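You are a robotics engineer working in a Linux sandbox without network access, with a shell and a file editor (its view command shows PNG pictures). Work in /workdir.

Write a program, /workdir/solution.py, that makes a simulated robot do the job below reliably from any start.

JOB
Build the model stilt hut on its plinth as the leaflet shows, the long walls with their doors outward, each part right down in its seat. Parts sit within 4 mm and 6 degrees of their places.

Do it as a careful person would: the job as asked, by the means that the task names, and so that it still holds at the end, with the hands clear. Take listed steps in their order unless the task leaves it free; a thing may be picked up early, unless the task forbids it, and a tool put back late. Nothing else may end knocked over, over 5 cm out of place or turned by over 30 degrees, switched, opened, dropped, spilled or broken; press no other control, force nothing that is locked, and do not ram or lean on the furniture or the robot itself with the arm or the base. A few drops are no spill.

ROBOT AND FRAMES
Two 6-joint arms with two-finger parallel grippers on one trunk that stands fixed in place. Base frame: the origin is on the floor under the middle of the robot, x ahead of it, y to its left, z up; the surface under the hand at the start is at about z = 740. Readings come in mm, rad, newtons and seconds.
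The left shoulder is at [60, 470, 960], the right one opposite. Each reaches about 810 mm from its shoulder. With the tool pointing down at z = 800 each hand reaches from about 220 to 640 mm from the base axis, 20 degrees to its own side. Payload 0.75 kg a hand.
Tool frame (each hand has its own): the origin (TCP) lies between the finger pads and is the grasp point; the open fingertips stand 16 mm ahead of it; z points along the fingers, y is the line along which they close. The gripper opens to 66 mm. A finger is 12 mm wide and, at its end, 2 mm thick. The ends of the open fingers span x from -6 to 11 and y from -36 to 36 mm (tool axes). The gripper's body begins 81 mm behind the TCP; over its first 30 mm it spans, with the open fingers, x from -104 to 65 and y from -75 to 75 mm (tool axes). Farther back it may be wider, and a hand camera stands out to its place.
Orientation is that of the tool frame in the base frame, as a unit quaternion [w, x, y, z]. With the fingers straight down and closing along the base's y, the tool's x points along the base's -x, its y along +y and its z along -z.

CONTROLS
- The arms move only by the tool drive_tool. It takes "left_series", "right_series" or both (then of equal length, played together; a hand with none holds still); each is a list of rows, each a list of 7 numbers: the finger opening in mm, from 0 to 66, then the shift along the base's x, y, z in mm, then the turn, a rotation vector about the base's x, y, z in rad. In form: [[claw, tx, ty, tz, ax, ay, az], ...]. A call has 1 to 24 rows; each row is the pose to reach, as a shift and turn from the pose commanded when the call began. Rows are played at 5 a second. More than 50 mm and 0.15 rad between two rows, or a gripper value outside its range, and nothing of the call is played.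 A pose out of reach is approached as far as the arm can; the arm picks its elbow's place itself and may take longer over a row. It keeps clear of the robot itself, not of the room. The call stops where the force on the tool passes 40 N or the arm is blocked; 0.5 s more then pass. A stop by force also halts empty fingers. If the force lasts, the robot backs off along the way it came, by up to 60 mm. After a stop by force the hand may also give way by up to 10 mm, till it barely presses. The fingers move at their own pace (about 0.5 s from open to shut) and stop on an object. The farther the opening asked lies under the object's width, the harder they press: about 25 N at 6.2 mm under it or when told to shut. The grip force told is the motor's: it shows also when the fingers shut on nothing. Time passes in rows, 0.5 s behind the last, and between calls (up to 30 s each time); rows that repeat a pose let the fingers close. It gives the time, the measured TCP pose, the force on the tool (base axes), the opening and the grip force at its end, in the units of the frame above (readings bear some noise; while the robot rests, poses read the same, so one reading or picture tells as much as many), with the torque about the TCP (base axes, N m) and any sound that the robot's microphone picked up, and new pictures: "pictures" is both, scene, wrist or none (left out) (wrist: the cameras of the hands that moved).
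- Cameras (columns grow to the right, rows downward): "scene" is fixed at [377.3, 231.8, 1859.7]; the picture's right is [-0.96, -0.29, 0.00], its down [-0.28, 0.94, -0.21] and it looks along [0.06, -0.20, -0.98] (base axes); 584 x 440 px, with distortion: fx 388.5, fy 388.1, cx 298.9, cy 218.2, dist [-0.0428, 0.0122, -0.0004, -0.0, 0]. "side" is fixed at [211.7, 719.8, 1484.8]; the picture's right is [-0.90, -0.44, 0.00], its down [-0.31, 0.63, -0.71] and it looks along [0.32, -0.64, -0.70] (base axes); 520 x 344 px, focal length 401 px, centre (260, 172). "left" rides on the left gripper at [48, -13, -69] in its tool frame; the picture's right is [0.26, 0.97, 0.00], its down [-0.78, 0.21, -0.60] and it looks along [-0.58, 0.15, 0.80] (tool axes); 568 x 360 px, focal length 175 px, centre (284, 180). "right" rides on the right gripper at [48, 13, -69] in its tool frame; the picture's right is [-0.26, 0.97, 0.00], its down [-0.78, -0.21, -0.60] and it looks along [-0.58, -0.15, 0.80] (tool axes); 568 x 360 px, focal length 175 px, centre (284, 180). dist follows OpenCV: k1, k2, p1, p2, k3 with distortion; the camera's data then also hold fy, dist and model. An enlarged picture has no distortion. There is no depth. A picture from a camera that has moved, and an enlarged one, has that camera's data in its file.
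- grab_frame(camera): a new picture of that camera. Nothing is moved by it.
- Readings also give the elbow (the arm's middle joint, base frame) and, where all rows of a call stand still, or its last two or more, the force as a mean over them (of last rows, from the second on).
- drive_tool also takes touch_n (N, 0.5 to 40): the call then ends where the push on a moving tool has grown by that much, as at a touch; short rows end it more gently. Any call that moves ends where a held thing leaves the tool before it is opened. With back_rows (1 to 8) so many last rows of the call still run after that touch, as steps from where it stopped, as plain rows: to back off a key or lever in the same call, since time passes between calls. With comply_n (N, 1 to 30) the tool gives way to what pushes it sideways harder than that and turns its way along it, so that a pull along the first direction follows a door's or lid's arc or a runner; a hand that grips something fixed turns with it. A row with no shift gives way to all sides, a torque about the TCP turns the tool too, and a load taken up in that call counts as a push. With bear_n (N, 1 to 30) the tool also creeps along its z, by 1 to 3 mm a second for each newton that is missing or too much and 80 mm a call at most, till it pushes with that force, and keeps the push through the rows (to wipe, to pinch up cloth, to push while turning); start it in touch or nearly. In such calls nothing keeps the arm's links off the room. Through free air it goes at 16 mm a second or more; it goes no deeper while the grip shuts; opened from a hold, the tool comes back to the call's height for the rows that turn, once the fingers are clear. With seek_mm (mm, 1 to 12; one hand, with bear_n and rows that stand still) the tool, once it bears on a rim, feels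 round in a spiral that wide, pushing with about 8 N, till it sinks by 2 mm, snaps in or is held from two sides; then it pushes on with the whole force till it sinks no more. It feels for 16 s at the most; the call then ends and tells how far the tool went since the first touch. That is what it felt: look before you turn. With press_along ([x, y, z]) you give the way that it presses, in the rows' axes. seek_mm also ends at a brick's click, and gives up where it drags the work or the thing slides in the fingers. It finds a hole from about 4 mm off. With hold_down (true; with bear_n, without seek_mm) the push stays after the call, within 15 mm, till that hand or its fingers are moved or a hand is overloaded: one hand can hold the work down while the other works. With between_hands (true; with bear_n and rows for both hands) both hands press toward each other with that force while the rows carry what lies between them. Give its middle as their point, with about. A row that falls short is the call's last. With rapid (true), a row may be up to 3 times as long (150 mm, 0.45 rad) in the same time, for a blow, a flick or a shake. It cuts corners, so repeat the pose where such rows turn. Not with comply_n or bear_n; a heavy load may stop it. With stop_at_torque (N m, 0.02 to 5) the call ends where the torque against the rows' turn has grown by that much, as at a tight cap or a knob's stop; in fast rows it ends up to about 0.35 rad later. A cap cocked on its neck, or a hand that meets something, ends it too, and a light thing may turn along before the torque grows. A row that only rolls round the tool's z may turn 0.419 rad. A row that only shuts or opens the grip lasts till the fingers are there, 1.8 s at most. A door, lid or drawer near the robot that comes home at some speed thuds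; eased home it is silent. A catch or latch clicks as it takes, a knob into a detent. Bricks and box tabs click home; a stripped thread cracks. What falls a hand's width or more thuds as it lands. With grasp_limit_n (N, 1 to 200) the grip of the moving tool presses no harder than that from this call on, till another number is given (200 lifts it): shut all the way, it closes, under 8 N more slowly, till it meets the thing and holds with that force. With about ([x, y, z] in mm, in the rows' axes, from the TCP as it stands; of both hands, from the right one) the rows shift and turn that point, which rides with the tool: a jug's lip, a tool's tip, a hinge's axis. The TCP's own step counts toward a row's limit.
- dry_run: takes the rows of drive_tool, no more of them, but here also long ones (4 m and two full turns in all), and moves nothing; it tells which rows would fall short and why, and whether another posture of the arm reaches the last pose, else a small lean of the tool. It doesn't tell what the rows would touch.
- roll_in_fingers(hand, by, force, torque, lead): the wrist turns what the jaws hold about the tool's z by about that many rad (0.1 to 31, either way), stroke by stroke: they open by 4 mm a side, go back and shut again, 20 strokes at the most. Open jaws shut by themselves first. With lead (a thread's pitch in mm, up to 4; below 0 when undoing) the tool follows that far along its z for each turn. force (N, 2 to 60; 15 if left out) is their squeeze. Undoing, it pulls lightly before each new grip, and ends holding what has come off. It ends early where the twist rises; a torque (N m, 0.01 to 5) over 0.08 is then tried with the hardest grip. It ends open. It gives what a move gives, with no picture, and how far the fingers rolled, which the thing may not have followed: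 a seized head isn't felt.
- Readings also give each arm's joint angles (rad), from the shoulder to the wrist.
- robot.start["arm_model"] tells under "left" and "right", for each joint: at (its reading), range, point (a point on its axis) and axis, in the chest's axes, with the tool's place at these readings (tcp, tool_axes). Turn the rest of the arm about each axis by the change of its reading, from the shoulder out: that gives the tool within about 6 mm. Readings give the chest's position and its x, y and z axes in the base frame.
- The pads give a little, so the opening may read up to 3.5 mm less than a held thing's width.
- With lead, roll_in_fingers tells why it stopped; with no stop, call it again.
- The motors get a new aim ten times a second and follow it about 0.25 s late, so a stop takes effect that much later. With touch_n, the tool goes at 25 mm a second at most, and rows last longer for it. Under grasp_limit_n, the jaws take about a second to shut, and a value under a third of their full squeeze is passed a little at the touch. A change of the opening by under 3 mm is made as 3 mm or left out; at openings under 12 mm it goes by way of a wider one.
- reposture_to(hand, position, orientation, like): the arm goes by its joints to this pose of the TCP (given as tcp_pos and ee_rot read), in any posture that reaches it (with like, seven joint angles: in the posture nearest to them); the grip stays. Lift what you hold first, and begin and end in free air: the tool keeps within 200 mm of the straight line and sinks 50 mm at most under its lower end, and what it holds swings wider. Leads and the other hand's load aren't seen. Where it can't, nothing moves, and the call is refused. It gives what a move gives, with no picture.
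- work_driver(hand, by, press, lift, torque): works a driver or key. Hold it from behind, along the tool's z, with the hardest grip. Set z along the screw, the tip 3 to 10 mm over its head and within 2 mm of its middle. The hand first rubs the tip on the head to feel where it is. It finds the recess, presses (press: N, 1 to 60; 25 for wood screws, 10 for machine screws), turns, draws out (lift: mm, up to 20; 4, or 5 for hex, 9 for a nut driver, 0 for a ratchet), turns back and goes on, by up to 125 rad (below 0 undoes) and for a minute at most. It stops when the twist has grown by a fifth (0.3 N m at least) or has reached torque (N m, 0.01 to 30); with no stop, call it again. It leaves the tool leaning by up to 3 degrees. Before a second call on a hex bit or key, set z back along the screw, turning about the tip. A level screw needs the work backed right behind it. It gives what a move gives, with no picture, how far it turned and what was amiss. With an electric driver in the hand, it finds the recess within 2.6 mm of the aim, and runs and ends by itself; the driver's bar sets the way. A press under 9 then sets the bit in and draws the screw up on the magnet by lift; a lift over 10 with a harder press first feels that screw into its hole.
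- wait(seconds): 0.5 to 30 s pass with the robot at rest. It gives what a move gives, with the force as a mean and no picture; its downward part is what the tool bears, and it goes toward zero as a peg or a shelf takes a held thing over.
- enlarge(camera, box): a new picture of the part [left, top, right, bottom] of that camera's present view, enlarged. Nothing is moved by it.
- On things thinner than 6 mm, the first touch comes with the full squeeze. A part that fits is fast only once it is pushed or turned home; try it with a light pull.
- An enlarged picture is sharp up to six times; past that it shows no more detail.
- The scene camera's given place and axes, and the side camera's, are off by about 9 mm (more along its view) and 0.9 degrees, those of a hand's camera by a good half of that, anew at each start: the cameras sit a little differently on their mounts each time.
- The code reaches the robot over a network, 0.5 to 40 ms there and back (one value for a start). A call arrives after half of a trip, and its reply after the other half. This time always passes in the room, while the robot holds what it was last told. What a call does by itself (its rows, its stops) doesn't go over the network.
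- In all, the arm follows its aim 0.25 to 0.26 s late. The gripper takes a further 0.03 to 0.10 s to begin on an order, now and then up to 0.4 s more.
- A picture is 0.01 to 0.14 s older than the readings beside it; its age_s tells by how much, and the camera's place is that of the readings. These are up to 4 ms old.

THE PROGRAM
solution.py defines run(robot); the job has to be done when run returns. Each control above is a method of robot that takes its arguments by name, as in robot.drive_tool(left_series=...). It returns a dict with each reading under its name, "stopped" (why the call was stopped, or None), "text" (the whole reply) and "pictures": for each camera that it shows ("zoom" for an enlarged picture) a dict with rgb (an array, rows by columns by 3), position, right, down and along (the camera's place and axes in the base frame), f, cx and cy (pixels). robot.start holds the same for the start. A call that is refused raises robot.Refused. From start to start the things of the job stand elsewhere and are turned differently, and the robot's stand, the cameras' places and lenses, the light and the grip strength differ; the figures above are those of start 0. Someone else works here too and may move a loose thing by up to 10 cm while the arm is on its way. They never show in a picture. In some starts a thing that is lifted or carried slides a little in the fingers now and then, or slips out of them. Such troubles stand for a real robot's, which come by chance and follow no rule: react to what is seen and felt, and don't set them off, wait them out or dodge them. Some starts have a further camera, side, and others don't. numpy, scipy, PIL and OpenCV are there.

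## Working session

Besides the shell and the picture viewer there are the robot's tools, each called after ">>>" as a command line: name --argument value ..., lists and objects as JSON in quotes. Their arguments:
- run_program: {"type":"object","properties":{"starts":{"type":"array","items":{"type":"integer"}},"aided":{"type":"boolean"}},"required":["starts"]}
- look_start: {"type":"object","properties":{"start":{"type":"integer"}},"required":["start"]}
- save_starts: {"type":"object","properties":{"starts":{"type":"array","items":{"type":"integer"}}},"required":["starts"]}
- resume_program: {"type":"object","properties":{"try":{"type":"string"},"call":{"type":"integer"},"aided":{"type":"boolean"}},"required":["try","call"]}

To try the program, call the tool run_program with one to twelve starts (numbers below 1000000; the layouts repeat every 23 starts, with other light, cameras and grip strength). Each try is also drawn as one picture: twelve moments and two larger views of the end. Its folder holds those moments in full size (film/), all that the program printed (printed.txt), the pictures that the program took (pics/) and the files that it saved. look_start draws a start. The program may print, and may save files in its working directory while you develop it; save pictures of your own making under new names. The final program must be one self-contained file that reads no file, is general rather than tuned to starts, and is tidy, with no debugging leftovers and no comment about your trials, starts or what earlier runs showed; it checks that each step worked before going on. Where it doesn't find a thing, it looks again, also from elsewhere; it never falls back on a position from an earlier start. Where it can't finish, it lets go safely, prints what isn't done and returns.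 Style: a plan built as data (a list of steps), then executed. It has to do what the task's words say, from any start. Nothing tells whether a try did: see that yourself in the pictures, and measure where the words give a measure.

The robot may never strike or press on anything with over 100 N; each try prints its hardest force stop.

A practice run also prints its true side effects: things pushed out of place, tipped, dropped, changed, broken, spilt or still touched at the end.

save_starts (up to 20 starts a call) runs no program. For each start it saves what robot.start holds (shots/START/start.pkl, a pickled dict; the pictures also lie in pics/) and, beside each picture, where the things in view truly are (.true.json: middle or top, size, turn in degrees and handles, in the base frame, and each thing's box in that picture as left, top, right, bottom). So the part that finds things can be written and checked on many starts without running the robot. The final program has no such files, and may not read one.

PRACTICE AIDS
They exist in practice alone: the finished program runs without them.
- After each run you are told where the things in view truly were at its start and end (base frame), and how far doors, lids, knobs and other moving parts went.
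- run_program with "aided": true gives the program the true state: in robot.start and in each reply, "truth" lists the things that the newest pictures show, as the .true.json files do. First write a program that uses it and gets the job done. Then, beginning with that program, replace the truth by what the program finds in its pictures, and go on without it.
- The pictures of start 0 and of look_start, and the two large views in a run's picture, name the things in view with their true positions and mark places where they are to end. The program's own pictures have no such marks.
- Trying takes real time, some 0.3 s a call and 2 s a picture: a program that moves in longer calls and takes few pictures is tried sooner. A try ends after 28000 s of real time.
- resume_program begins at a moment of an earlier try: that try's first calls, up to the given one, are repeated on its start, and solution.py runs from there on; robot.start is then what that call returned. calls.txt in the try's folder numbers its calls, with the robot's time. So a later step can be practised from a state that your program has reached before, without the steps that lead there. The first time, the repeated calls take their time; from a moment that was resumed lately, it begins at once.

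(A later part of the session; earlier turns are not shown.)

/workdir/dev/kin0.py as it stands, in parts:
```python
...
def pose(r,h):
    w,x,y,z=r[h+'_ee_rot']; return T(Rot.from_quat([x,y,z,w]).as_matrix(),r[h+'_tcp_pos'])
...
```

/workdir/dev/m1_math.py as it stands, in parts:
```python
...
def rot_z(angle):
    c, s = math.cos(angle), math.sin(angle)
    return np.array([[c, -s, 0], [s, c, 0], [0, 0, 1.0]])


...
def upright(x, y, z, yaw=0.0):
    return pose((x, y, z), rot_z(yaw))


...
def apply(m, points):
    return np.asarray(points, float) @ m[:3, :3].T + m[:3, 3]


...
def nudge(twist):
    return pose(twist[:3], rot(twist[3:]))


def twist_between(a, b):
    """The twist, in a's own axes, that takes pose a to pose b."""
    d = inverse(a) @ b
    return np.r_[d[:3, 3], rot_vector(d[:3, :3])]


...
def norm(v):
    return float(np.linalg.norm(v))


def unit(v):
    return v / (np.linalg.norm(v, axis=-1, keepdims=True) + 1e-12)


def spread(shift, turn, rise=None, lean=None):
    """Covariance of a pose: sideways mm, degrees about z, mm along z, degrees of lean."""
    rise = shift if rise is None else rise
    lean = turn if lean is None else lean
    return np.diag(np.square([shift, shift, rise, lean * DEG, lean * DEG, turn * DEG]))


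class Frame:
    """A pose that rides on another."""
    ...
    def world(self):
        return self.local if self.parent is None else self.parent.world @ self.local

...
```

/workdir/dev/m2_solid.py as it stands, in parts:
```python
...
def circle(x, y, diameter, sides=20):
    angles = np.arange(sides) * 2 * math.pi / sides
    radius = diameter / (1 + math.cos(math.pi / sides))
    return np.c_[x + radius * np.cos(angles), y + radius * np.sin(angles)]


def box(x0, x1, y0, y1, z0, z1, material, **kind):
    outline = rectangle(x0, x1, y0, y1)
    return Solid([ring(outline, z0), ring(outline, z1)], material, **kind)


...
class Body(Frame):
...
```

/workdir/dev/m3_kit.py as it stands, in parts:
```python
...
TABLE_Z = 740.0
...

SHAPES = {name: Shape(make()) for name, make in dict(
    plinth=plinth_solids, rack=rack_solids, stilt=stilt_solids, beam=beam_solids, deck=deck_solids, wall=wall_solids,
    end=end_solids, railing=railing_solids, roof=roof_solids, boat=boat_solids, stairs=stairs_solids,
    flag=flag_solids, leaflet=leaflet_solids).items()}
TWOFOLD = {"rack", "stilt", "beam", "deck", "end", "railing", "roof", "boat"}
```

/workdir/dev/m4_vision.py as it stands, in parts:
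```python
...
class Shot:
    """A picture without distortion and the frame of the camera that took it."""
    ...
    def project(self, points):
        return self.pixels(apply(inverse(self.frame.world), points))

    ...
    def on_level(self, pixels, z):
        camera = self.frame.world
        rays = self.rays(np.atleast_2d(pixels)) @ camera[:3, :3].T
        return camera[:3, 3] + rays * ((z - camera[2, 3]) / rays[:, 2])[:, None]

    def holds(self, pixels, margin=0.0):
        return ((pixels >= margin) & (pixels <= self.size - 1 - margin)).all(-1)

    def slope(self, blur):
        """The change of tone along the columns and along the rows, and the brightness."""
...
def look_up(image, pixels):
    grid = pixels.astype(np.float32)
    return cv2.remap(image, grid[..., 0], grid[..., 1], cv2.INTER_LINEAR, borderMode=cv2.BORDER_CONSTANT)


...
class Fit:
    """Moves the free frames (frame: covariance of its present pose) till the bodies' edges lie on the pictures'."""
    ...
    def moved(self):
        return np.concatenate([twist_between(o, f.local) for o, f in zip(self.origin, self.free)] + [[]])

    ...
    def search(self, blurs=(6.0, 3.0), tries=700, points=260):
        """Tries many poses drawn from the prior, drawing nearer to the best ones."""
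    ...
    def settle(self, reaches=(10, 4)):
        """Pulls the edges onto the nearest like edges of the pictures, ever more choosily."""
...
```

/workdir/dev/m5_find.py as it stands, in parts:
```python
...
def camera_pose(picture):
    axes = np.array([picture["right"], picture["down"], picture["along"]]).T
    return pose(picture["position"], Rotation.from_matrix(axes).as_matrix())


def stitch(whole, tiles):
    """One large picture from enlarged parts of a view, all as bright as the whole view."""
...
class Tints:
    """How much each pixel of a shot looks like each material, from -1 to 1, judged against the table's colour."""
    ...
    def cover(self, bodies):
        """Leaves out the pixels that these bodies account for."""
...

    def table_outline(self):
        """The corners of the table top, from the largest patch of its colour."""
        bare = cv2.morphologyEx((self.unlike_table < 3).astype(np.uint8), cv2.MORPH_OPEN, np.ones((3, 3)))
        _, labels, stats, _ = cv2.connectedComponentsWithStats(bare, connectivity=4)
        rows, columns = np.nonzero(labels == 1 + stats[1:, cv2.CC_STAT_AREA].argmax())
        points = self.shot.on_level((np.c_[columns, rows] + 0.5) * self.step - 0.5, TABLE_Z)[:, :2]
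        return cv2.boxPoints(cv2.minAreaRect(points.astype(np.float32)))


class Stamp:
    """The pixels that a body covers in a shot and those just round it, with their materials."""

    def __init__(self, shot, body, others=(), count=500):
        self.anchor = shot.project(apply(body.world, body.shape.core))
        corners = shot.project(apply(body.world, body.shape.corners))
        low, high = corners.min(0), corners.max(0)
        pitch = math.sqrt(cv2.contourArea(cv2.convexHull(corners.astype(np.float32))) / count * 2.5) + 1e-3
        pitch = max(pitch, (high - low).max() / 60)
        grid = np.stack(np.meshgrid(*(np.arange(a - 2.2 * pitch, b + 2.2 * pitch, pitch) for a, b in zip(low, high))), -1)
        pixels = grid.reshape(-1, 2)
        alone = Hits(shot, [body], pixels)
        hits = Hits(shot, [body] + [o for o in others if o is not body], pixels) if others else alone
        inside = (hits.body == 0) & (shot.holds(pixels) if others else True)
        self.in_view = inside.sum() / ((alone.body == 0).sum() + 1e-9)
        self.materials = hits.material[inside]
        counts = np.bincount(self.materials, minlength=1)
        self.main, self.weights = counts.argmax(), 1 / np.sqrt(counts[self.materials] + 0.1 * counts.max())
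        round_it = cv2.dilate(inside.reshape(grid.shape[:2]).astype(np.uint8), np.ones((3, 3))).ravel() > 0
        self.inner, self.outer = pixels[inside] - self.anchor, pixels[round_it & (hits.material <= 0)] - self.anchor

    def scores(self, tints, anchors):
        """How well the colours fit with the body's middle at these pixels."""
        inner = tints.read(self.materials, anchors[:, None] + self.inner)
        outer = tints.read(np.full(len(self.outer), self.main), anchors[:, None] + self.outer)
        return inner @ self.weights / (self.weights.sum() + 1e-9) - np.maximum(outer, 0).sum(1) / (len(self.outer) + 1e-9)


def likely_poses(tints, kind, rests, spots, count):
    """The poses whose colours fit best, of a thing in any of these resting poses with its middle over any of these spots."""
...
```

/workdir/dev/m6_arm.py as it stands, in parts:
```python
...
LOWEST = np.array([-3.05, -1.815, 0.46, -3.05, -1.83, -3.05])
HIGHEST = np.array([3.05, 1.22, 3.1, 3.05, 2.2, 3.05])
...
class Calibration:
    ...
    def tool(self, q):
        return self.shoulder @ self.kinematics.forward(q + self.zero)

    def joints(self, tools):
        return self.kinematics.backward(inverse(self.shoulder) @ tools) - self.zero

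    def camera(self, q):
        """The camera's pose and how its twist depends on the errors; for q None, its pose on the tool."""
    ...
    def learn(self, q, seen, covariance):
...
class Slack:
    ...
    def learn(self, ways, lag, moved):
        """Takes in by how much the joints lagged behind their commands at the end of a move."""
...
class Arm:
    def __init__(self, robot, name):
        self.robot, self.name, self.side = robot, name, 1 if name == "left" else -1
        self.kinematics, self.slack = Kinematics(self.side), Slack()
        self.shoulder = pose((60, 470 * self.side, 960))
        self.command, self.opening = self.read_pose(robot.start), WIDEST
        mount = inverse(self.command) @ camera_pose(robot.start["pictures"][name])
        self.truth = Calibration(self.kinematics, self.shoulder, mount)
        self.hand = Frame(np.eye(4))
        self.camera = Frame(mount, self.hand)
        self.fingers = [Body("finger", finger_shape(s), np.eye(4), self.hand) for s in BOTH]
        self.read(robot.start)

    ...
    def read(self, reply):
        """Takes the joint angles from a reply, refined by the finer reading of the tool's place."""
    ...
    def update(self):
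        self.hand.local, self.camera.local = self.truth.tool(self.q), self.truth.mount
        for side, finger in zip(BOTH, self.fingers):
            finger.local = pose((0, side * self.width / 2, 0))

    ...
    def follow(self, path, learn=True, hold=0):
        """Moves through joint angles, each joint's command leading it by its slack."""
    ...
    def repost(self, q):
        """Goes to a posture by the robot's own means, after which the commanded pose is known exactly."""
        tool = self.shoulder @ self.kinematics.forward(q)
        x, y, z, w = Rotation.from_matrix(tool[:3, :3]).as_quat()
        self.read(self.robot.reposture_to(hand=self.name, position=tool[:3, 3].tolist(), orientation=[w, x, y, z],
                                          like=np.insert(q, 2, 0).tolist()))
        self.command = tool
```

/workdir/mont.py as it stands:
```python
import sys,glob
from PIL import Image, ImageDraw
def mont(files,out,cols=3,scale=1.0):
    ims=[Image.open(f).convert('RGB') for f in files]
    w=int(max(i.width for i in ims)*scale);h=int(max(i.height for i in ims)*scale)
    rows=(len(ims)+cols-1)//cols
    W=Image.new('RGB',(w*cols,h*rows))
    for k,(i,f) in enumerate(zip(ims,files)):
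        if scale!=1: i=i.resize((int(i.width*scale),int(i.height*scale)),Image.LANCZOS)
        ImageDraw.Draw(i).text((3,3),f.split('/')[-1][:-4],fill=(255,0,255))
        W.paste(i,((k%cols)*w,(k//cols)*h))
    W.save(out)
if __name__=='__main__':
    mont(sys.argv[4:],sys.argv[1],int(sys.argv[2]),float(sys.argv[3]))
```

```bash
cd /workdir; tail -32 runs/012_start0/log.txt
```

```text
 22  -1.6   0.4  -2.2   0.2   0.4  -0.0 |  -9.1  41.7  -8.2  -0.1  -4.5  -7.6 |   0.7   1.4   5.7   0.1   0.7   0.3
 12  -0.1   0.7  -0.7   0.0   0.1  -0.0 |  -0.7   5.9  18.3  -0.1 -32.0  -0.3 |  -1.6   0.9   1.0   0.3   0.8  -2.6
  6  -0.1   0.7   0.1   0.0   0.1  -0.1 |   1.6   4.0  12.8  -0.3 -19.4   2.6 |  -1.6   0.0  -0.4   0.2   2.8  -2.5
  3   0.3   0.2  -0.4   0.1   0.2  -0.1 |   1.6   2.6   7.2  -0.2 -12.1   2.5 |  -1.1   3.1  -3.2   0.5   3.6  -2.5
  0  -0.6   0.1   0.8   0.1   0.2  -0.1 |   1.1  -0.5   9.8  -0.5 -12.9   2.5 |   0.2  -0.2  -2.6   0.3   6.4  -1.4
 -4  -0.2  -0.2   0.4   0.1   0.2  -0.1 |  -0.2   3.9  11.2  -0.3 -18.8   1.4 |   0.5   1.1  -2.8   0.4   4.6  -1.3
 -8  -0.1  -0.3   0.3   0.0   0.1  -0.1 |  -0.5   2.8  11.3  -0.4 -17.0   1.3 |   0.5   0.9  -2.3   0.4   3.0  -1.3
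[[1.0, -15.0, -8.0, -1.0, 2.0, 5.0], [4.0, 13.0, 8.0, 1.0, 4.0, 3.0]]
 22   0.8   1.7  -2.5   0.1   0.1   0.5 |  -9.7  -3.2  35.3 -14.7 -33.9  16.1 |  -2.0   3.1   1.9  -2.3   1.9   7.6
 12   0.9   0.8   2.7  -0.2  -0.0   0.2 |   2.0   0.7  24.7  -6.6 -26.9  11.9 |  -2.1  -1.7  -5.9   2.6   4.8  -2.6
  6   0.3   1.1  -1.0  -0.1  -0.1  -0.1 |   2.1   4.6  20.8  -8.2 -19.3  14.2 |  -1.9  -4.1  11.0  -1.8  -8.7   2.6
  3   0.2   1.3  -0.3   0.1   0.1  -0.0 |   1.9   5.7  -3.8  -1.0   1.5   3.2 |  -1.9  -1.8   3.5   1.2  -0.1  -3.1
  0   0.1  -0.0   0.1  -0.2  -0.1   0.0 |   1.9   3.6   3.5  -4.0  -7.0   8.9 |  -0.4  -2.2   4.3  -0.9  -5.2   3.8
 -4  -0.0  -0.1  -1.3  -0.1  -0.1  -0.1 |   0.4   4.7   4.8  -2.9  -4.1   3.9 |   0.2  -0.7   6.5  -3.2  -7.0   4.3
 -8   0.2  -0.5  -0.1  -0.1  -0.1  -0.1 |  -0.2   3.4   2.3  -0.8  -2.2   3.4 |   0.0  -0.0   1.2  -0.9  -4.0   1.3
[[1.0, -18.0, -12.0, -4.0, 4.0, -2.0], [4.0, 14.0, 6.0, 2.0, 3.0, 2.0]]
 22  -1.2  -1.1   1.8  -0.1  -0.1  -0.3 |   7.4  -0.2  36.9  14.0 -43.3  -8.8 |   2.1  -1.5  -2.2   1.4   1.5  -2.1
 12  -1.0  -0.1  -3.6   0.0   0.3   0.1 |  -2.1   0.9  36.7   4.9 -31.6 -14.7 |   0.6   0.4  10.9   4.1  -6.4  -1.5
  6   0.4   0.3   1.4   0.0   0.0   0.1 |  -0.6   0.1   8.1  -0.2 -10.9  -8.4 |  -0.6   0.2  -5.1  -1.8   4.3   4.1
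  3   0.6   0.4   1.0   0.1  -0.1   0.1 |   0.6   0.3  14.2   3.8 -12.8  -9.1 |  -0.4  -0.0  -4.0  -3.9   2.8   3.4
  0   1.1  -0.0   3.6  -0.0  -0.3   0.1 |   0.4   0.7  12.8   5.9 -11.2  -8.3 |  -0.0  -0.6 -10.8  -5.7   5.5   6.5
 -4   0.5   0.2  -0.8  -0.0  -0.0   0.2 |   0.0   1.7  22.2   8.4 -16.5 -13.0 |  -0.4  -0.5   4.0   0.1  -5.0   0.4
 -8   0.3  -0.2   0.8  -0.2  -0.0   0.2 |   0.4   1.8   7.0   2.7  -5.8  -6.9 |  -0.4  -1.9   2.4   2.3  -4.2   0.3
[[1.0, -20.0, -11.0, 2.0, 0.0, 1.0], [3.0, 14.0, 7.0, 4.0, 2.0, 3.0]]
 22   0.4  -0.2  -3.3   0.2   0.1  -0.1 |   2.8 -21.3  87.2  -5.6 -66.9   1.9 |  -0.2   6.3  -2.6   0.2   0.6  -2.0
 12  -0.3   0.0  -0.8   0.0   0.2   0.0 |   0.2  -2.4  28.9   1.3 -30.8   0.1 |  -0.1   1.2  -1.0   1.9   3.0  -0.1
  6  -0.2  -0.1  -0.1   0.3  -0.2  -0.3 |   0.1   1.8  15.6  -1.0 -20.7  -1.1 |   0.3   0.8  -1.7  -0.1   2.3  -8.0
  3   0.1  -0.4   0.9  -0.1   0.1   0.1 |  -0.3   0.9   8.8   0.6 -11.0   7.4 |   0.4   1.9  -7.0  -0.5   6.0   3.7
  0   0.3  -0.5   1.9  -0.2   0.0   0.2 |  -0.4  -0.1  13.8   1.0 -14.6  -4.4 |   0.4   0.0  -5.1  -0.8   2.3   5.5
 -4  -0.1  -0.1   0.9  -0.3  -0.0   0.2 |  -0.4   2.5  13.9   1.5 -13.6  -6.3 |   0.5  -2.5   3.2  -1.5  -4.3   6.2
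 -8  -1.6  -1.1  -0.3  -0.3   0.2  -0.2 |  -0.5   5.2   5.3   2.2  -6.9  -7.1 |   0.8  -2.3   6.1  11.9  -4.8  -7.6
[[1.0, -22.0, -8.0, -4.0, -3.0, 4.0], [3.0, 15.0, 7.0, 4.0, 3.0, 2.0]]
```

```bash
cd /workdir
python3 - <<'EOF'
s=open('dev/m3_kit.py').read()
s=s.replace('''SHAPES = {''','''def table_solids():
    return [box(-300, 300, -600, 600, -25, 0, "table")]


SHAPES = {''').replace("leaflet=leaflet_solids)","leaflet=leaflet_solids, table=table_solids)")
s+='''KIT = dict(deck=2, roof=2, beam=2, wall=2, stairs=1, boat=1, railing=2, end=2, flag=1, stilt=4)
RACK_FLOOR = 4.0
'''
open('dev/m3_kit.py','w').write(s)
s=open('dev/m5_find.py').read()
a=s.index('    def table_outline'); b=s.index('class Stamp')
s=s[:a]+'''    def table_pose(self):
        """The pose of the table top, from the near side of the largest patch of its colour."""
        bare = cv2.morphologyEx((self.unlike_table < 3).astype(np.uint8), cv2.MORPH_OPEN, np.ones((3, 3)))
        _, labels, stats, _ = cv2.connectedComponentsWithStats(bare, connectivity=4)
        rows, columns = np.nonzero(labels == 1 + stats[1:, cv2.CC_STAT_AREA].argmax())
        points = self.shot.on_level((np.c_[columns, rows] + 0.5) * self.step - 0.5, TABLE_Z)
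        yaw = (cv2.minAreaRect(points[:, :2].astype(np.float32))[2] * DEG + math.pi / 4) % (math.pi / 2) - math.pi / 4
        low, high = np.percentile(points @ rot_z(yaw), (0.1, 99.9), axis=0)
        return upright(0, 0, TABLE_Z, yaw) @ pose((low[0] + SHAPES["table"].high[0], (low[1] + high[1]) / 2, 0))


'''+s[b:]
open('dev/m5_find.py','w').write(s)
EOF
cat > dev/m7_site.py <<'EOF'
from m6_arm import *
from trace import note, show  # dev
# ---------------------------------------------------------------- what stands where

STANDING = [upright(0, 0, TABLE_Z)]


def planar(body, shift, turn, rise=0.05, lean=0.05):
    """Covariance, in a body's own axes, of sliding and turning on a level surface."""
    axes = np.kron(np.eye(2), body.world[:3, :3])
    return axes.T @ spread(shift, turn, rise, lean) @ axes


class Site:
    """The table and the things on it, as the cameras show them."""

    def __init__(self, robot):
        self.robot = robot
        self.scene = Frame(camera_pose(robot.start["pictures"]["scene"]))
        self.table = Body("table", SHAPES["table"], upright(570, 0, TABLE_Z))
        self.things = []

    def named(self, *kinds):
        return [thing for thing in self.things if thing.name in kinds]

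    def enlarge(self, camera, middle, zoom):
        size = np.array(self.robot.start["pictures"][camera]["rgb"].shape[1::-1])
        part = np.rint(size / zoom).astype(int)
        corner = np.clip(np.rint(middle - part / 2).astype(int), 0, size - part)
        return self.robot.enlarge(camera=camera, box=[*corner.tolist(), *(corner + part).tolist()])["pictures"]["zoom"]

    def overview(self):
        """A sharp picture of the whole table from the scene camera, and its tints."""
        whole = self.robot.grab_frame(camera="scene")["pictures"]["scene"]
        shot, distance = Shot(whole, self.scene), norm(self.scene.world[:3, 3] - self.table.world[:3, 3])
        zoom = float(np.clip(distance / shot.f, 2, 3.5))
        area = [(x, y, 0) for x in range(-340, 341, 20) for y in range(-700, 701, 20)]
        wanted = shot.project(apply(self.table.world, area + [(x, y, 260) for x in (200, 280) for y in range(-300, 301, 20)]))
        pitch = 0.9 * shot.size / zoom
        wanted = wanted[shot.holds(wanted)]
        cells = np.unique((wanted - wanted.min(0)) // pitch, axis=0)
        tiles = [self.enlarge("scene", wanted.min(0) + (cell + 0.5) * pitch, zoom) for cell in cells]
        shot = Shot(stitch(whole, tiles), self.scene)
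        return shot, Tints(shot, distance)

    def spots(self, pitch):
        grid = [(x, y, 0) for x in range(-304, 305, pitch) for y in range(-604, 605, pitch)]
        return apply(self.table.world, grid)[:, :2]

    def rate(self, tints, body, shift=4.0, turn=6.0):
        """Fits a body to the picture and tells how well its edges and colours agree, up to 2."""
        others = [thing for thing in self.things if thing is not body] + [self.table]
        fit = Fit([(tints.shot, [body])], {body: planar(body, shift, turn)}, others).search((3.0,), 300, 150).settle((6, 3))
        stamp = Stamp(tints.shot, body, others)
        return (fit.support(body)[0] + float(stamp.scores(tints, stamp.anchor[None])[0])) * min(1.0, 0.3 + stamp.in_view)

    def find(self, tints, kind, count, rests=STANDING, least=0.85):
        """Adds up to so many things of a kind that the picture shows and no known thing accounts for."""
        shape = SHAPES[kind]
        tints.cover(self.things)
        places = likely_poses(tints, kind, rests, self.spots(8 if kind == "plinth" else 4), 5 + 3 * count)
        self.adopt(tints, [Body(kind, shape, place) for place in places], count, least)

    def adopt(self, tints, hopefuls, count, least, **freedom):
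        rated = sorted(((self.rate(tints, body, **freedom), body) for body in hopefuls), key=lambda item: -item[0])
        note(hopefuls and hopefuls[0].name, [(round(r, 2), *b.world[:2, 3].round().astype(int).tolist()) for r, b in rated[:count + 2]])  # dev
        taken = []
        for rating, body in rated:
            middle = apply(body.world, body.shape.core)
            if rating > least and len(taken) < count and all(
                    norm(apply(other.world, other.shape.core) - middle) > 8 + 0.2 * body.shape.radius for other in taken):
                taken.append(body)
        self.things += taken

    def find_leaflet(self, shot):
        """Tries the stand all along the back of the table and keeps the place where its rim shows best."""
        leaflet = Body("leaflet", SHAPES["leaflet"], self.table.world @ upright(90, 0, 0))
        corners = leaflet.shape.solids[0].corners[[0, 3, 7, 4]]
        rim = np.concatenate([np.linspace(a, b, 40)[2:-2] for a, b in zip(corners, np.roll(corners, -1, 0))]).reshape(4, -1, 3)
        places = [self.table.world @ upright(x, y, 0, yaw * DEG)
                  for x in range(20, 170, 5) for y in range(-250, 251, 6) for yaw in range(-6, 7, 2)]
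        pixels = shot.project(np.einsum("nij,skj->nski", np.array(places), np.c_["-1", rim, np.ones((4, 36, 1))])[..., :3])
        across = unit(pixels[:, :, -1:] - pixels[:, :, :1])[..., ::-1] * (1, -1)
        slopes = [look_up(image, pixels.reshape(len(places), -1, 2)).reshape(-1, 4, 36, 3) for image in shot.slope(3.0)[:2]]
        change = np.linalg.norm(slopes[0] * across[..., :1] + slopes[1] * across[..., 1:], axis=-1)
        scores = np.sqrt((change / (change + 0.1)).mean(2) + 0.05).sum(1)
        results = []
        for i in np.argsort(-scores)[:12]:
            leaflet.local = places[i]
            fit = Fit([(shot, [leaflet])], {leaflet: planar(leaflet, 4, 1)}, self.things + [self.table]).settle((8, 4))
            results.append((fit.support(leaflet)[0] + scores[i], leaflet.local))
        note("leaflet", [(round(float(r), 2), *m[:2, 3].round().tolist()) for r, m in results[:5]])  # dev
        leaflet.local = max(results, key=lambda item: item[0])[1]
        self.things.append(leaflet)

    def level_camera(self, shot):
        """Corrects the scene camera's height and lean by the known sizes of the things, which all stand on the table."""
        things = [thing for thing in self.things if thing.name != "leaflet"]
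        free = {thing: planar(thing, 15, 2) for thing in things if thing.parent is None}
        free[self.scene] = planar(self.scene, 0.1, 0.01, 10, 0.7)
        Fit([(shot, things)], free, self.things + [self.table]).settle((6, 3, 3))

    def first_survey(self):
        shot, tints = self.overview()
        self.table.local = tints.table_pose()
        for kind in ("plinth", "rack"):
            self.find(tints, kind, 1)
        self.level_camera(shot)
        self.table.local = tints.table_pose()
        self.find_leaflet(shot)
        for rack in self.named("rack"):
            stilts = [Body("stilt", SHAPES["stilt"], pose((46 * i, 0, RACK_FLOOR)), rack) for i in range(-2, 3)]
            self.adopt(tints, stilts, KIT["stilt"], 0.7, shift=0.5, turn=0.1)
        for kind, count in KIT.items():
            if kind != "stilt":
                self.find(tints, kind, count)
        self.level_camera(shot)
        self.table.local = tints.table_pose()
        show("survey", Fit([(shot, self.things + [self.table])], {}).settle((3,)))  # dev

    def hand_shot(self, arm, target=None, zoom=1.0):
        """A picture from a hand's camera, enlarged round a point if one is given."""
        if target is None:
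            return Shot(self.robot.grab_frame(camera=arm.name)["pictures"][arm.name], arm.camera)
        middle = Shot(self.robot.start["pictures"][arm.name], arm.camera).project(target)
        return Shot(self.enlarge(arm.name, middle, zoom), arm.camera)

    def sight_fingers(self, arm):
        """Finds how the camera sits on the hand from the outline of the fingers."""
        shot = self.hand_shot(arm, apply(arm.hand.world, (0, 0, 0)), 2.0)
        free = {arm.camera: arm.truth.doubt(None) + spread(0.3, 0.1)}
        fit = Fit([(shot, arm.fingers)], free, [self.table]).search((12.0, 6.0, 3.0)).settle((8, 4, 3))
        support = fit.support(*arm.fingers)[0]
        show("fingers", fit)  # dev
        if support > 0.6:
            arm.truth.learn(None, *fit.evidence(arm.camera, spread(0.15, 0.1)))
        arm.update()
        return support > 0.6

    def sight_room(self, arm):
        """Finds where a hand truly is from the things that its camera sees."""
        shot, best = self.hand_shot(arm), (0.0, None)
        things, doubt = [thing for thing in self.things if thing.name != "leaflet"], arm.truth.doubt(arm.q) + spread(1, 0.3)
        given, random = arm.camera.world, np.random.default_rng(1)
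        for attempt in range(8):
            shot.frame = Frame(given @ nudge(random.multivariate_normal(np.zeros(6), doubt) * (attempt > 0)))
            fit = Fit([(shot, things)], {shot.frame: doubt}, self.things + arm.fingers + [self.table])
            support, count = fit.search((8.0, 5.0, 3.0)).settle((10, 4, 3)).support(*things)
            if support > best[0] and count > 60:
                best = support, fit.evidence(shot.frame, spread(0.4, 0.08))
            if best[0] > 0.68:
                break
        show("room", fit)  # dev
        note("room", attempt, round(best[0], 2), best[1] and twist_between(given, best[1][0]) * [1, 1, 1, 57, 57, 57])  # dev
        if best[0] > 0.55:
            arm.truth.learn(arm.q, *best[1])
        arm.update()
        return best[0] > 0.55
EOF
cat >> dev/m4_vision.py <<'EOF'

    def evidence(self, frame, floor):
        """The pose of a free frame and its covariance as the pictures alone give them, no surer than the floor."""
        i = 6 * self.free.index(frame)
        both, prior = np.linalg.inv(self.covariance(frame)), self.prior[i:i + 6, i:i + 6]
        covariance = np.linalg.inv(both - 0.999 * prior)
        return frame.local @ nudge(covariance @ prior @ self.moved()[i:i + 6] * 0.999), covariance + floor
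EOF
cat > dev/trace.py <<'EOF'
import numpy as np, cv2, os, time
np.set_printoptions(suppress=True,precision=2,linewidth=200)
_out=None; count=[0]; T0=time.time(); quiet=[False]
def note(*a):
    global _out
    if quiet[0]: print(*a); return
    if _out is None: _out=open('log.txt','w')
    print(*[round(float(x),2) if isinstance(x,(float,np.floating)) else x for x in a],file=_out,flush=True)
def draw(o,k):
    im=cv2.resize(o.shot.rgb,None,fx=k,fy=k,interpolation=cv2.INTER_CUBIC).copy()
    for p,f,s in zip(o.pixel,getattr(o,'found',np.ones(len(o.body))),o.signed):
        c=((0,255,0) if s else (0,255,255)) if f>.5 else ((255,0,0) if s else (255,0,255)); q=(p+.5)*k-.5
        cv2.circle(im,(int(round(q[0]*8)),int(round(q[1]*8))),6,c,-1,shift=3)
    return im
def show(name,fit):
    os.makedirs('fits',exist_ok=True); count[0]+=1
    ims=[draw(o,1) for o in fit.outlines]
    if not ims: return
    h=max(i.shape[0] for i in ims); im=np.hstack([np.pad(i,((0,h-i.shape[0]),(0,0),(0,0))) for i in ims])
    cv2.imwrite('fits/%03d_%s.jpg'%(count[0],name),im[...,::-1],[cv2.IMWRITE_JPEG_QUALITY,92]); note('  #%d %s t%d'%(count[0],name,time.time()-T0))
EOF
mv dev/trace.py dev/tracing.py; sed -i 's/^from trace import/from tracing import/' dev/m7_site.py
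cat > solution.py <<'EOF'
import sys; sys.path.insert(0,'/workdir/dev')
from m7_site import *
import pickle, kin0
def run(robot):
    arms=[Arm(robot,h) for h in('left','right')]; site=Site(robot)
    park=lambda a:a.truth.joints(kin0.tool([80,250*a.side,1080],-85*a.side,0))
    for a in arms: a.repost(park(a))
    site.first_survey()
    def go(a,M):
        q=a.truth.joints(M) if M.ndim==2 else M; assert (q>LOWEST).all() and (q<HIGHEST).all(),q
        a.follow(list(np.linspace(a.q,q,12)[1:]),hold=1)
    out=[]
    for a in arms:
        s=a.side; go(a,kin0.tool([400,330*s,1000],-20*s,0))
        for g in(66,30,66): a.opening=g; a.follow([a.q]*3,learn=False); site.sight_fingers(a); note(a.truth.errors[12:]*[1,1,1,57,57,57])
        for M in (kin0.tool([380,300*s,960],-30*s,0),kin0.tool([420,120*s,950],-45*s,25,80),kin0.tool([470,200*s,960],0,30,-100),kin0.tool([400,60*s,950],-80*s,30,0),kin0.tool([450,250*s,950],-20*s,20,160)):
            go(a,M); site.sight_room(a)
        note(a.truth.errors*np.r_[[1e3]*6,1,1,1,[1e3]*3,1,1,1,[1e3]*3]); note(np.sqrt(np.diag(a.truth.covariance))*np.r_[[1e3]*6,1,1,1,[1e3]*3,1,1,1,[1e3]*3])
        if s==1:
            for az,tilt,spins in((-20,80,(-150,-120,-90,-60,-30,0,30,60,90,120,150)),(0,30,(-90,0,90))):
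              for spin in spins:
                go(a,kin0.tool([720 if tilt>50 else 600,400,960 if tilt>50 else 900],az+20,tilt,spin))
                sh=Shot(robot.start['pictures']['scene'],site.scene); p=site.enlarge('scene',sh.project(apply(a.hand.world,(0,0,-90))),4)
                out.append((p,site.scene.world,a.hand.world,a.width))
            go(a,kin0.tool([400,330*s,1000],-20*s,0))
        go(a,park(a))
    pickle.dump(out,open('hull.pkl','wb'))
EOF
```

```text
(no output)
```

>>> run_program --starts '[7]'

```text
start 7: the program crashed; ended at 148 s after 78 calls; force stops 0; side effects: none; picture: runs/013_start7/film.png
truly, at the start (base frame, mm): hut plinth middle [492.0, 90.0, 755.0], turned -88.0 degrees; dark stilt middle [339.0, 299.0, 782.0], turned -91.0 degrees; dark stilt middle [338.0, 253.0, 782.0], turned -91.0 degrees; dark stilt middle [337.0, 207.0, 782.0], turned -91.0 degrees; dark stilt middle [336.0, 161.0, 782.0], turned -91.0 degrees; dark beam middle [435.0, 254.0, 754.0], turned -90.0 degrees; deck board middle [613.0, 409.0, 747.0], turned -161.0 degrees; long wall middle [322.0, -176.0, 768.0], turned 96.0 degrees; white end wall middle [452.0, -69.0, 764.0], turned -107.0 degrees; roof half middle [540.0, -147.0, 762.0], turned -83.0 degrees; white railing middle [346.0, -4.0, 756.0], turned 0.0 degrees; dark beam middle [454.0, 306.0, 754.0], turned -103.0 degrees; deck board middle [369.0, 484.0, 747.0], turned 88.0 degrees; long wall middle [277.0, -24.0, 768.0], turned -81.0 degrees; white end wall middle [427.0, -120.0, 764.0], turned -103.0 degrees; roof half middle [559.0, -257.0, 762.0], turned -162.0 degrees
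truly, at the end (base frame, mm): hut plinth middle [492.0, 90.0, 755.0], turned -88.0 degrees; dark stilt middle [339.0, 299.0, 782.0], turned -91.0 degrees; dark stilt middle [338.0, 253.0, 782.0], turned -91.0 degrees; dark stilt middle [337.0, 207.0, 782.0], turned -91.0 degrees; dark stilt middle [336.0, 161.0, 782.0], turned -91.0 degrees; dark beam middle [435.0, 254.0, 754.0], turned -90.0 degrees; deck board middle [613.0, 409.0, 747.0], turned -161.0 degrees; long wall middle [322.0, -176.0, 768.0], turned 96.0 degrees; white end wall middle [452.0, -69.0, 764.0], turned -107.0 degrees; roof half middle [540.0, -147.0, 762.0], turned -83.0 degrees; white railing middle [346.0, -4.0, 756.0], turned 0.0 degrees; dark beam middle [454.0, 306.0, 754.0], turned -103.0 degrees; deck board middle [369.0, 484.0, 747.0], turned 88.0 degrees; long wall middle [277.0, -24.0, 768.0], turned -81.0 degrees; white end wall middle [427.0, -120.0, 764.0], turned -103.0 degrees; roof half middle [559.0, -257.0, 762.0], turned -162.0 degrees
Traceback (most recent call last):
  File "solution.py", line 17, in run
    go(a,M); site.sight_room(a)
    ~~^^^^^
  File "solution.py", line 10, in go
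    q=a.truth.joints(M) if M.ndim==2 else M; assert (q>LOWEST).all() and (q<HIGHEST).all(),q
                                                    ^^^^^^^^^^^^^^^^^^^^^^^^^^^^^^^^^^^^^^
AssertionError: [ 0.6   0.13  1.83 -0.11  0.86  3.17]
```

```bash
cd /workdir; cat runs/013_start7/log.txt; python3 mont.py v/a.png 4 0.8 runs/013_start7/fits/00[2-9]*.jpg
```

```text
plinth [(np.float64(1.68), 517, 72), (np.float64(0.39), 535, 79), (np.float64(0.34), 494, 88)]
rack [(np.float64(1.8), 359, 234), (np.float64(1.07), 360, 280), (np.float64(0.24), 382, 468)]
leaflet [(4.08, 656.0, 103.0), (4.03, 651.0, 107.0), (4.01, 657.0, 109.0), (3.98, 650.0, 102.0), (3.86, 652.0, 105.0)]
stilt [(np.float64(1.51), 351, 190), (np.float64(1.45), 351, 236), (np.float64(1.42), 352, 282), (np.float64(1.34), 351, 144), (np.float64(0.24), 352, 328)]
deck [(np.float64(1.89), 378, 467), (np.float64(1.88), 624, 397), (np.float64(0.9), 587, 383), (np.float64(0.89), 661, 410)]
roof [(np.float64(1.83), 561, -163), (np.float64(1.79), 582, -274), (np.float64(1.78), 582, -274), (np.float64(1.75), 582, -274)]
beam [(np.float64(1.79), 466, 291), (np.float64(1.66), 449, 239), (np.float64(1.04), 416, 239), (np.float64(0.91), 863, -244)]
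wall [(np.float64(1.69), 293, -43), (np.float64(1.52), 344, -194), (np.float64(1.15), 343, -194), (np.float64(0.91), 293, -43)]
stairs [(np.float64(1.78), 585, 287), (np.float64(1.76), 585, 287), (np.float64(1.53), 586, 288)]
boat [(np.float64(1.52), 428, -204)]
railing [(np.float64(1.72), 363, -22), (np.float64(1.43), 363, -31), (np.float64(1.24), 363, 1), (np.float64(0.97), 651, 249)]
end [(np.float64(1.34), 447, -137), (np.float64(0.95), 803, 314), (np.float64(0.78), 764, 312), (np.float64(0.77), 780, 313)]
flag [(np.float64(1.32), 300, 266), (np.float64(0.67), 760, 313), (np.float64(0.49), 755, 318)]
  #1 survey t18
  #2 fingers t27
[-5.75 -0.57  5.03 -0.32 -0.33  0.13]
  #3 fingers t28
[-5.67 -0.58  4.97 -0.35 -0.38  0.11]
  #4 fingers t29
[-5.53 -0.67  4.97 -0.43 -0.47  0.1 ]
  #5 room t31
room 0 0.88 [-13.92   6.73   9.2   -1.85   1.23   3.96]
  #6 room t34
room 0 0.88 [ 2.39 -0.42  0.38  0.32 -0.19  0.03]
  #7 room t38
room 0 0.91 [ 0.45 -0.51 -0.71 -0.01 -0.01 -0.25]
  #8 room t42
room 0 0.86 [-1.05 -1.55  0.31 -0.24  0.04  0.09]
  #9 room t46
room 0 0.91 [ 0.02 -0.96 -1.33 -0.09  0.13  0.  ]
[  0.49   3.94  -5.8  -60.7  -16.17 -19.95   0.98 -22.93  -1.17   4.33  -1.67  -0.62  -5.56  -0.7    4.94  -7.    -7.75   1.87]
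[6.06 5.49 5.22 3.85 3.25 3.34 1.67 1.07 1.07 3.56 3.79 6.1  0.24 0.17 0.2  1.27 1.95 1.49]
  #10 fingers t89
[ 1.81  3.66 -6.78 -0.08 -0.1   0.63]
  #11 fingers t90
[ 1.84  3.6  -6.84 -0.11 -0.11  0.66]
  #12 fingers t91
[ 1.92  3.51 -6.82 -0.17 -0.15  0.71]
  #13 room t94
room 7 0.67 [-21.09  10.62   7.7   -0.6    1.31  -3.39]
  #14 room t96
room 0 0.89 [-0.56 -0.67 -1.73  0.69 -0.54 -0.16]
  #15 room t100
room 0 0.89 [-1.05 -3.18 -0.2  -0.53  0.23  0.02]
  #16 room t102
room 0 0.88 [ 0.68  0.25  0.93 -0.06  0.02  0.11]
```

```bash
cd /workdir && ls && wc -l dev/m*.py solution.py
```

```text
dev
mont.py
pics
runs
shots
solution.py
start0
stats.py
v
  117 dev/m1_math.py
  104 dev/m2_solid.py
  107 dev/m3_kit.py
  288 dev/m4_vision.py
  166 dev/m5_find.py
  206 dev/m6_arm.py
  158 dev/m7_site.py
   27 solution.py
 1173 total
```

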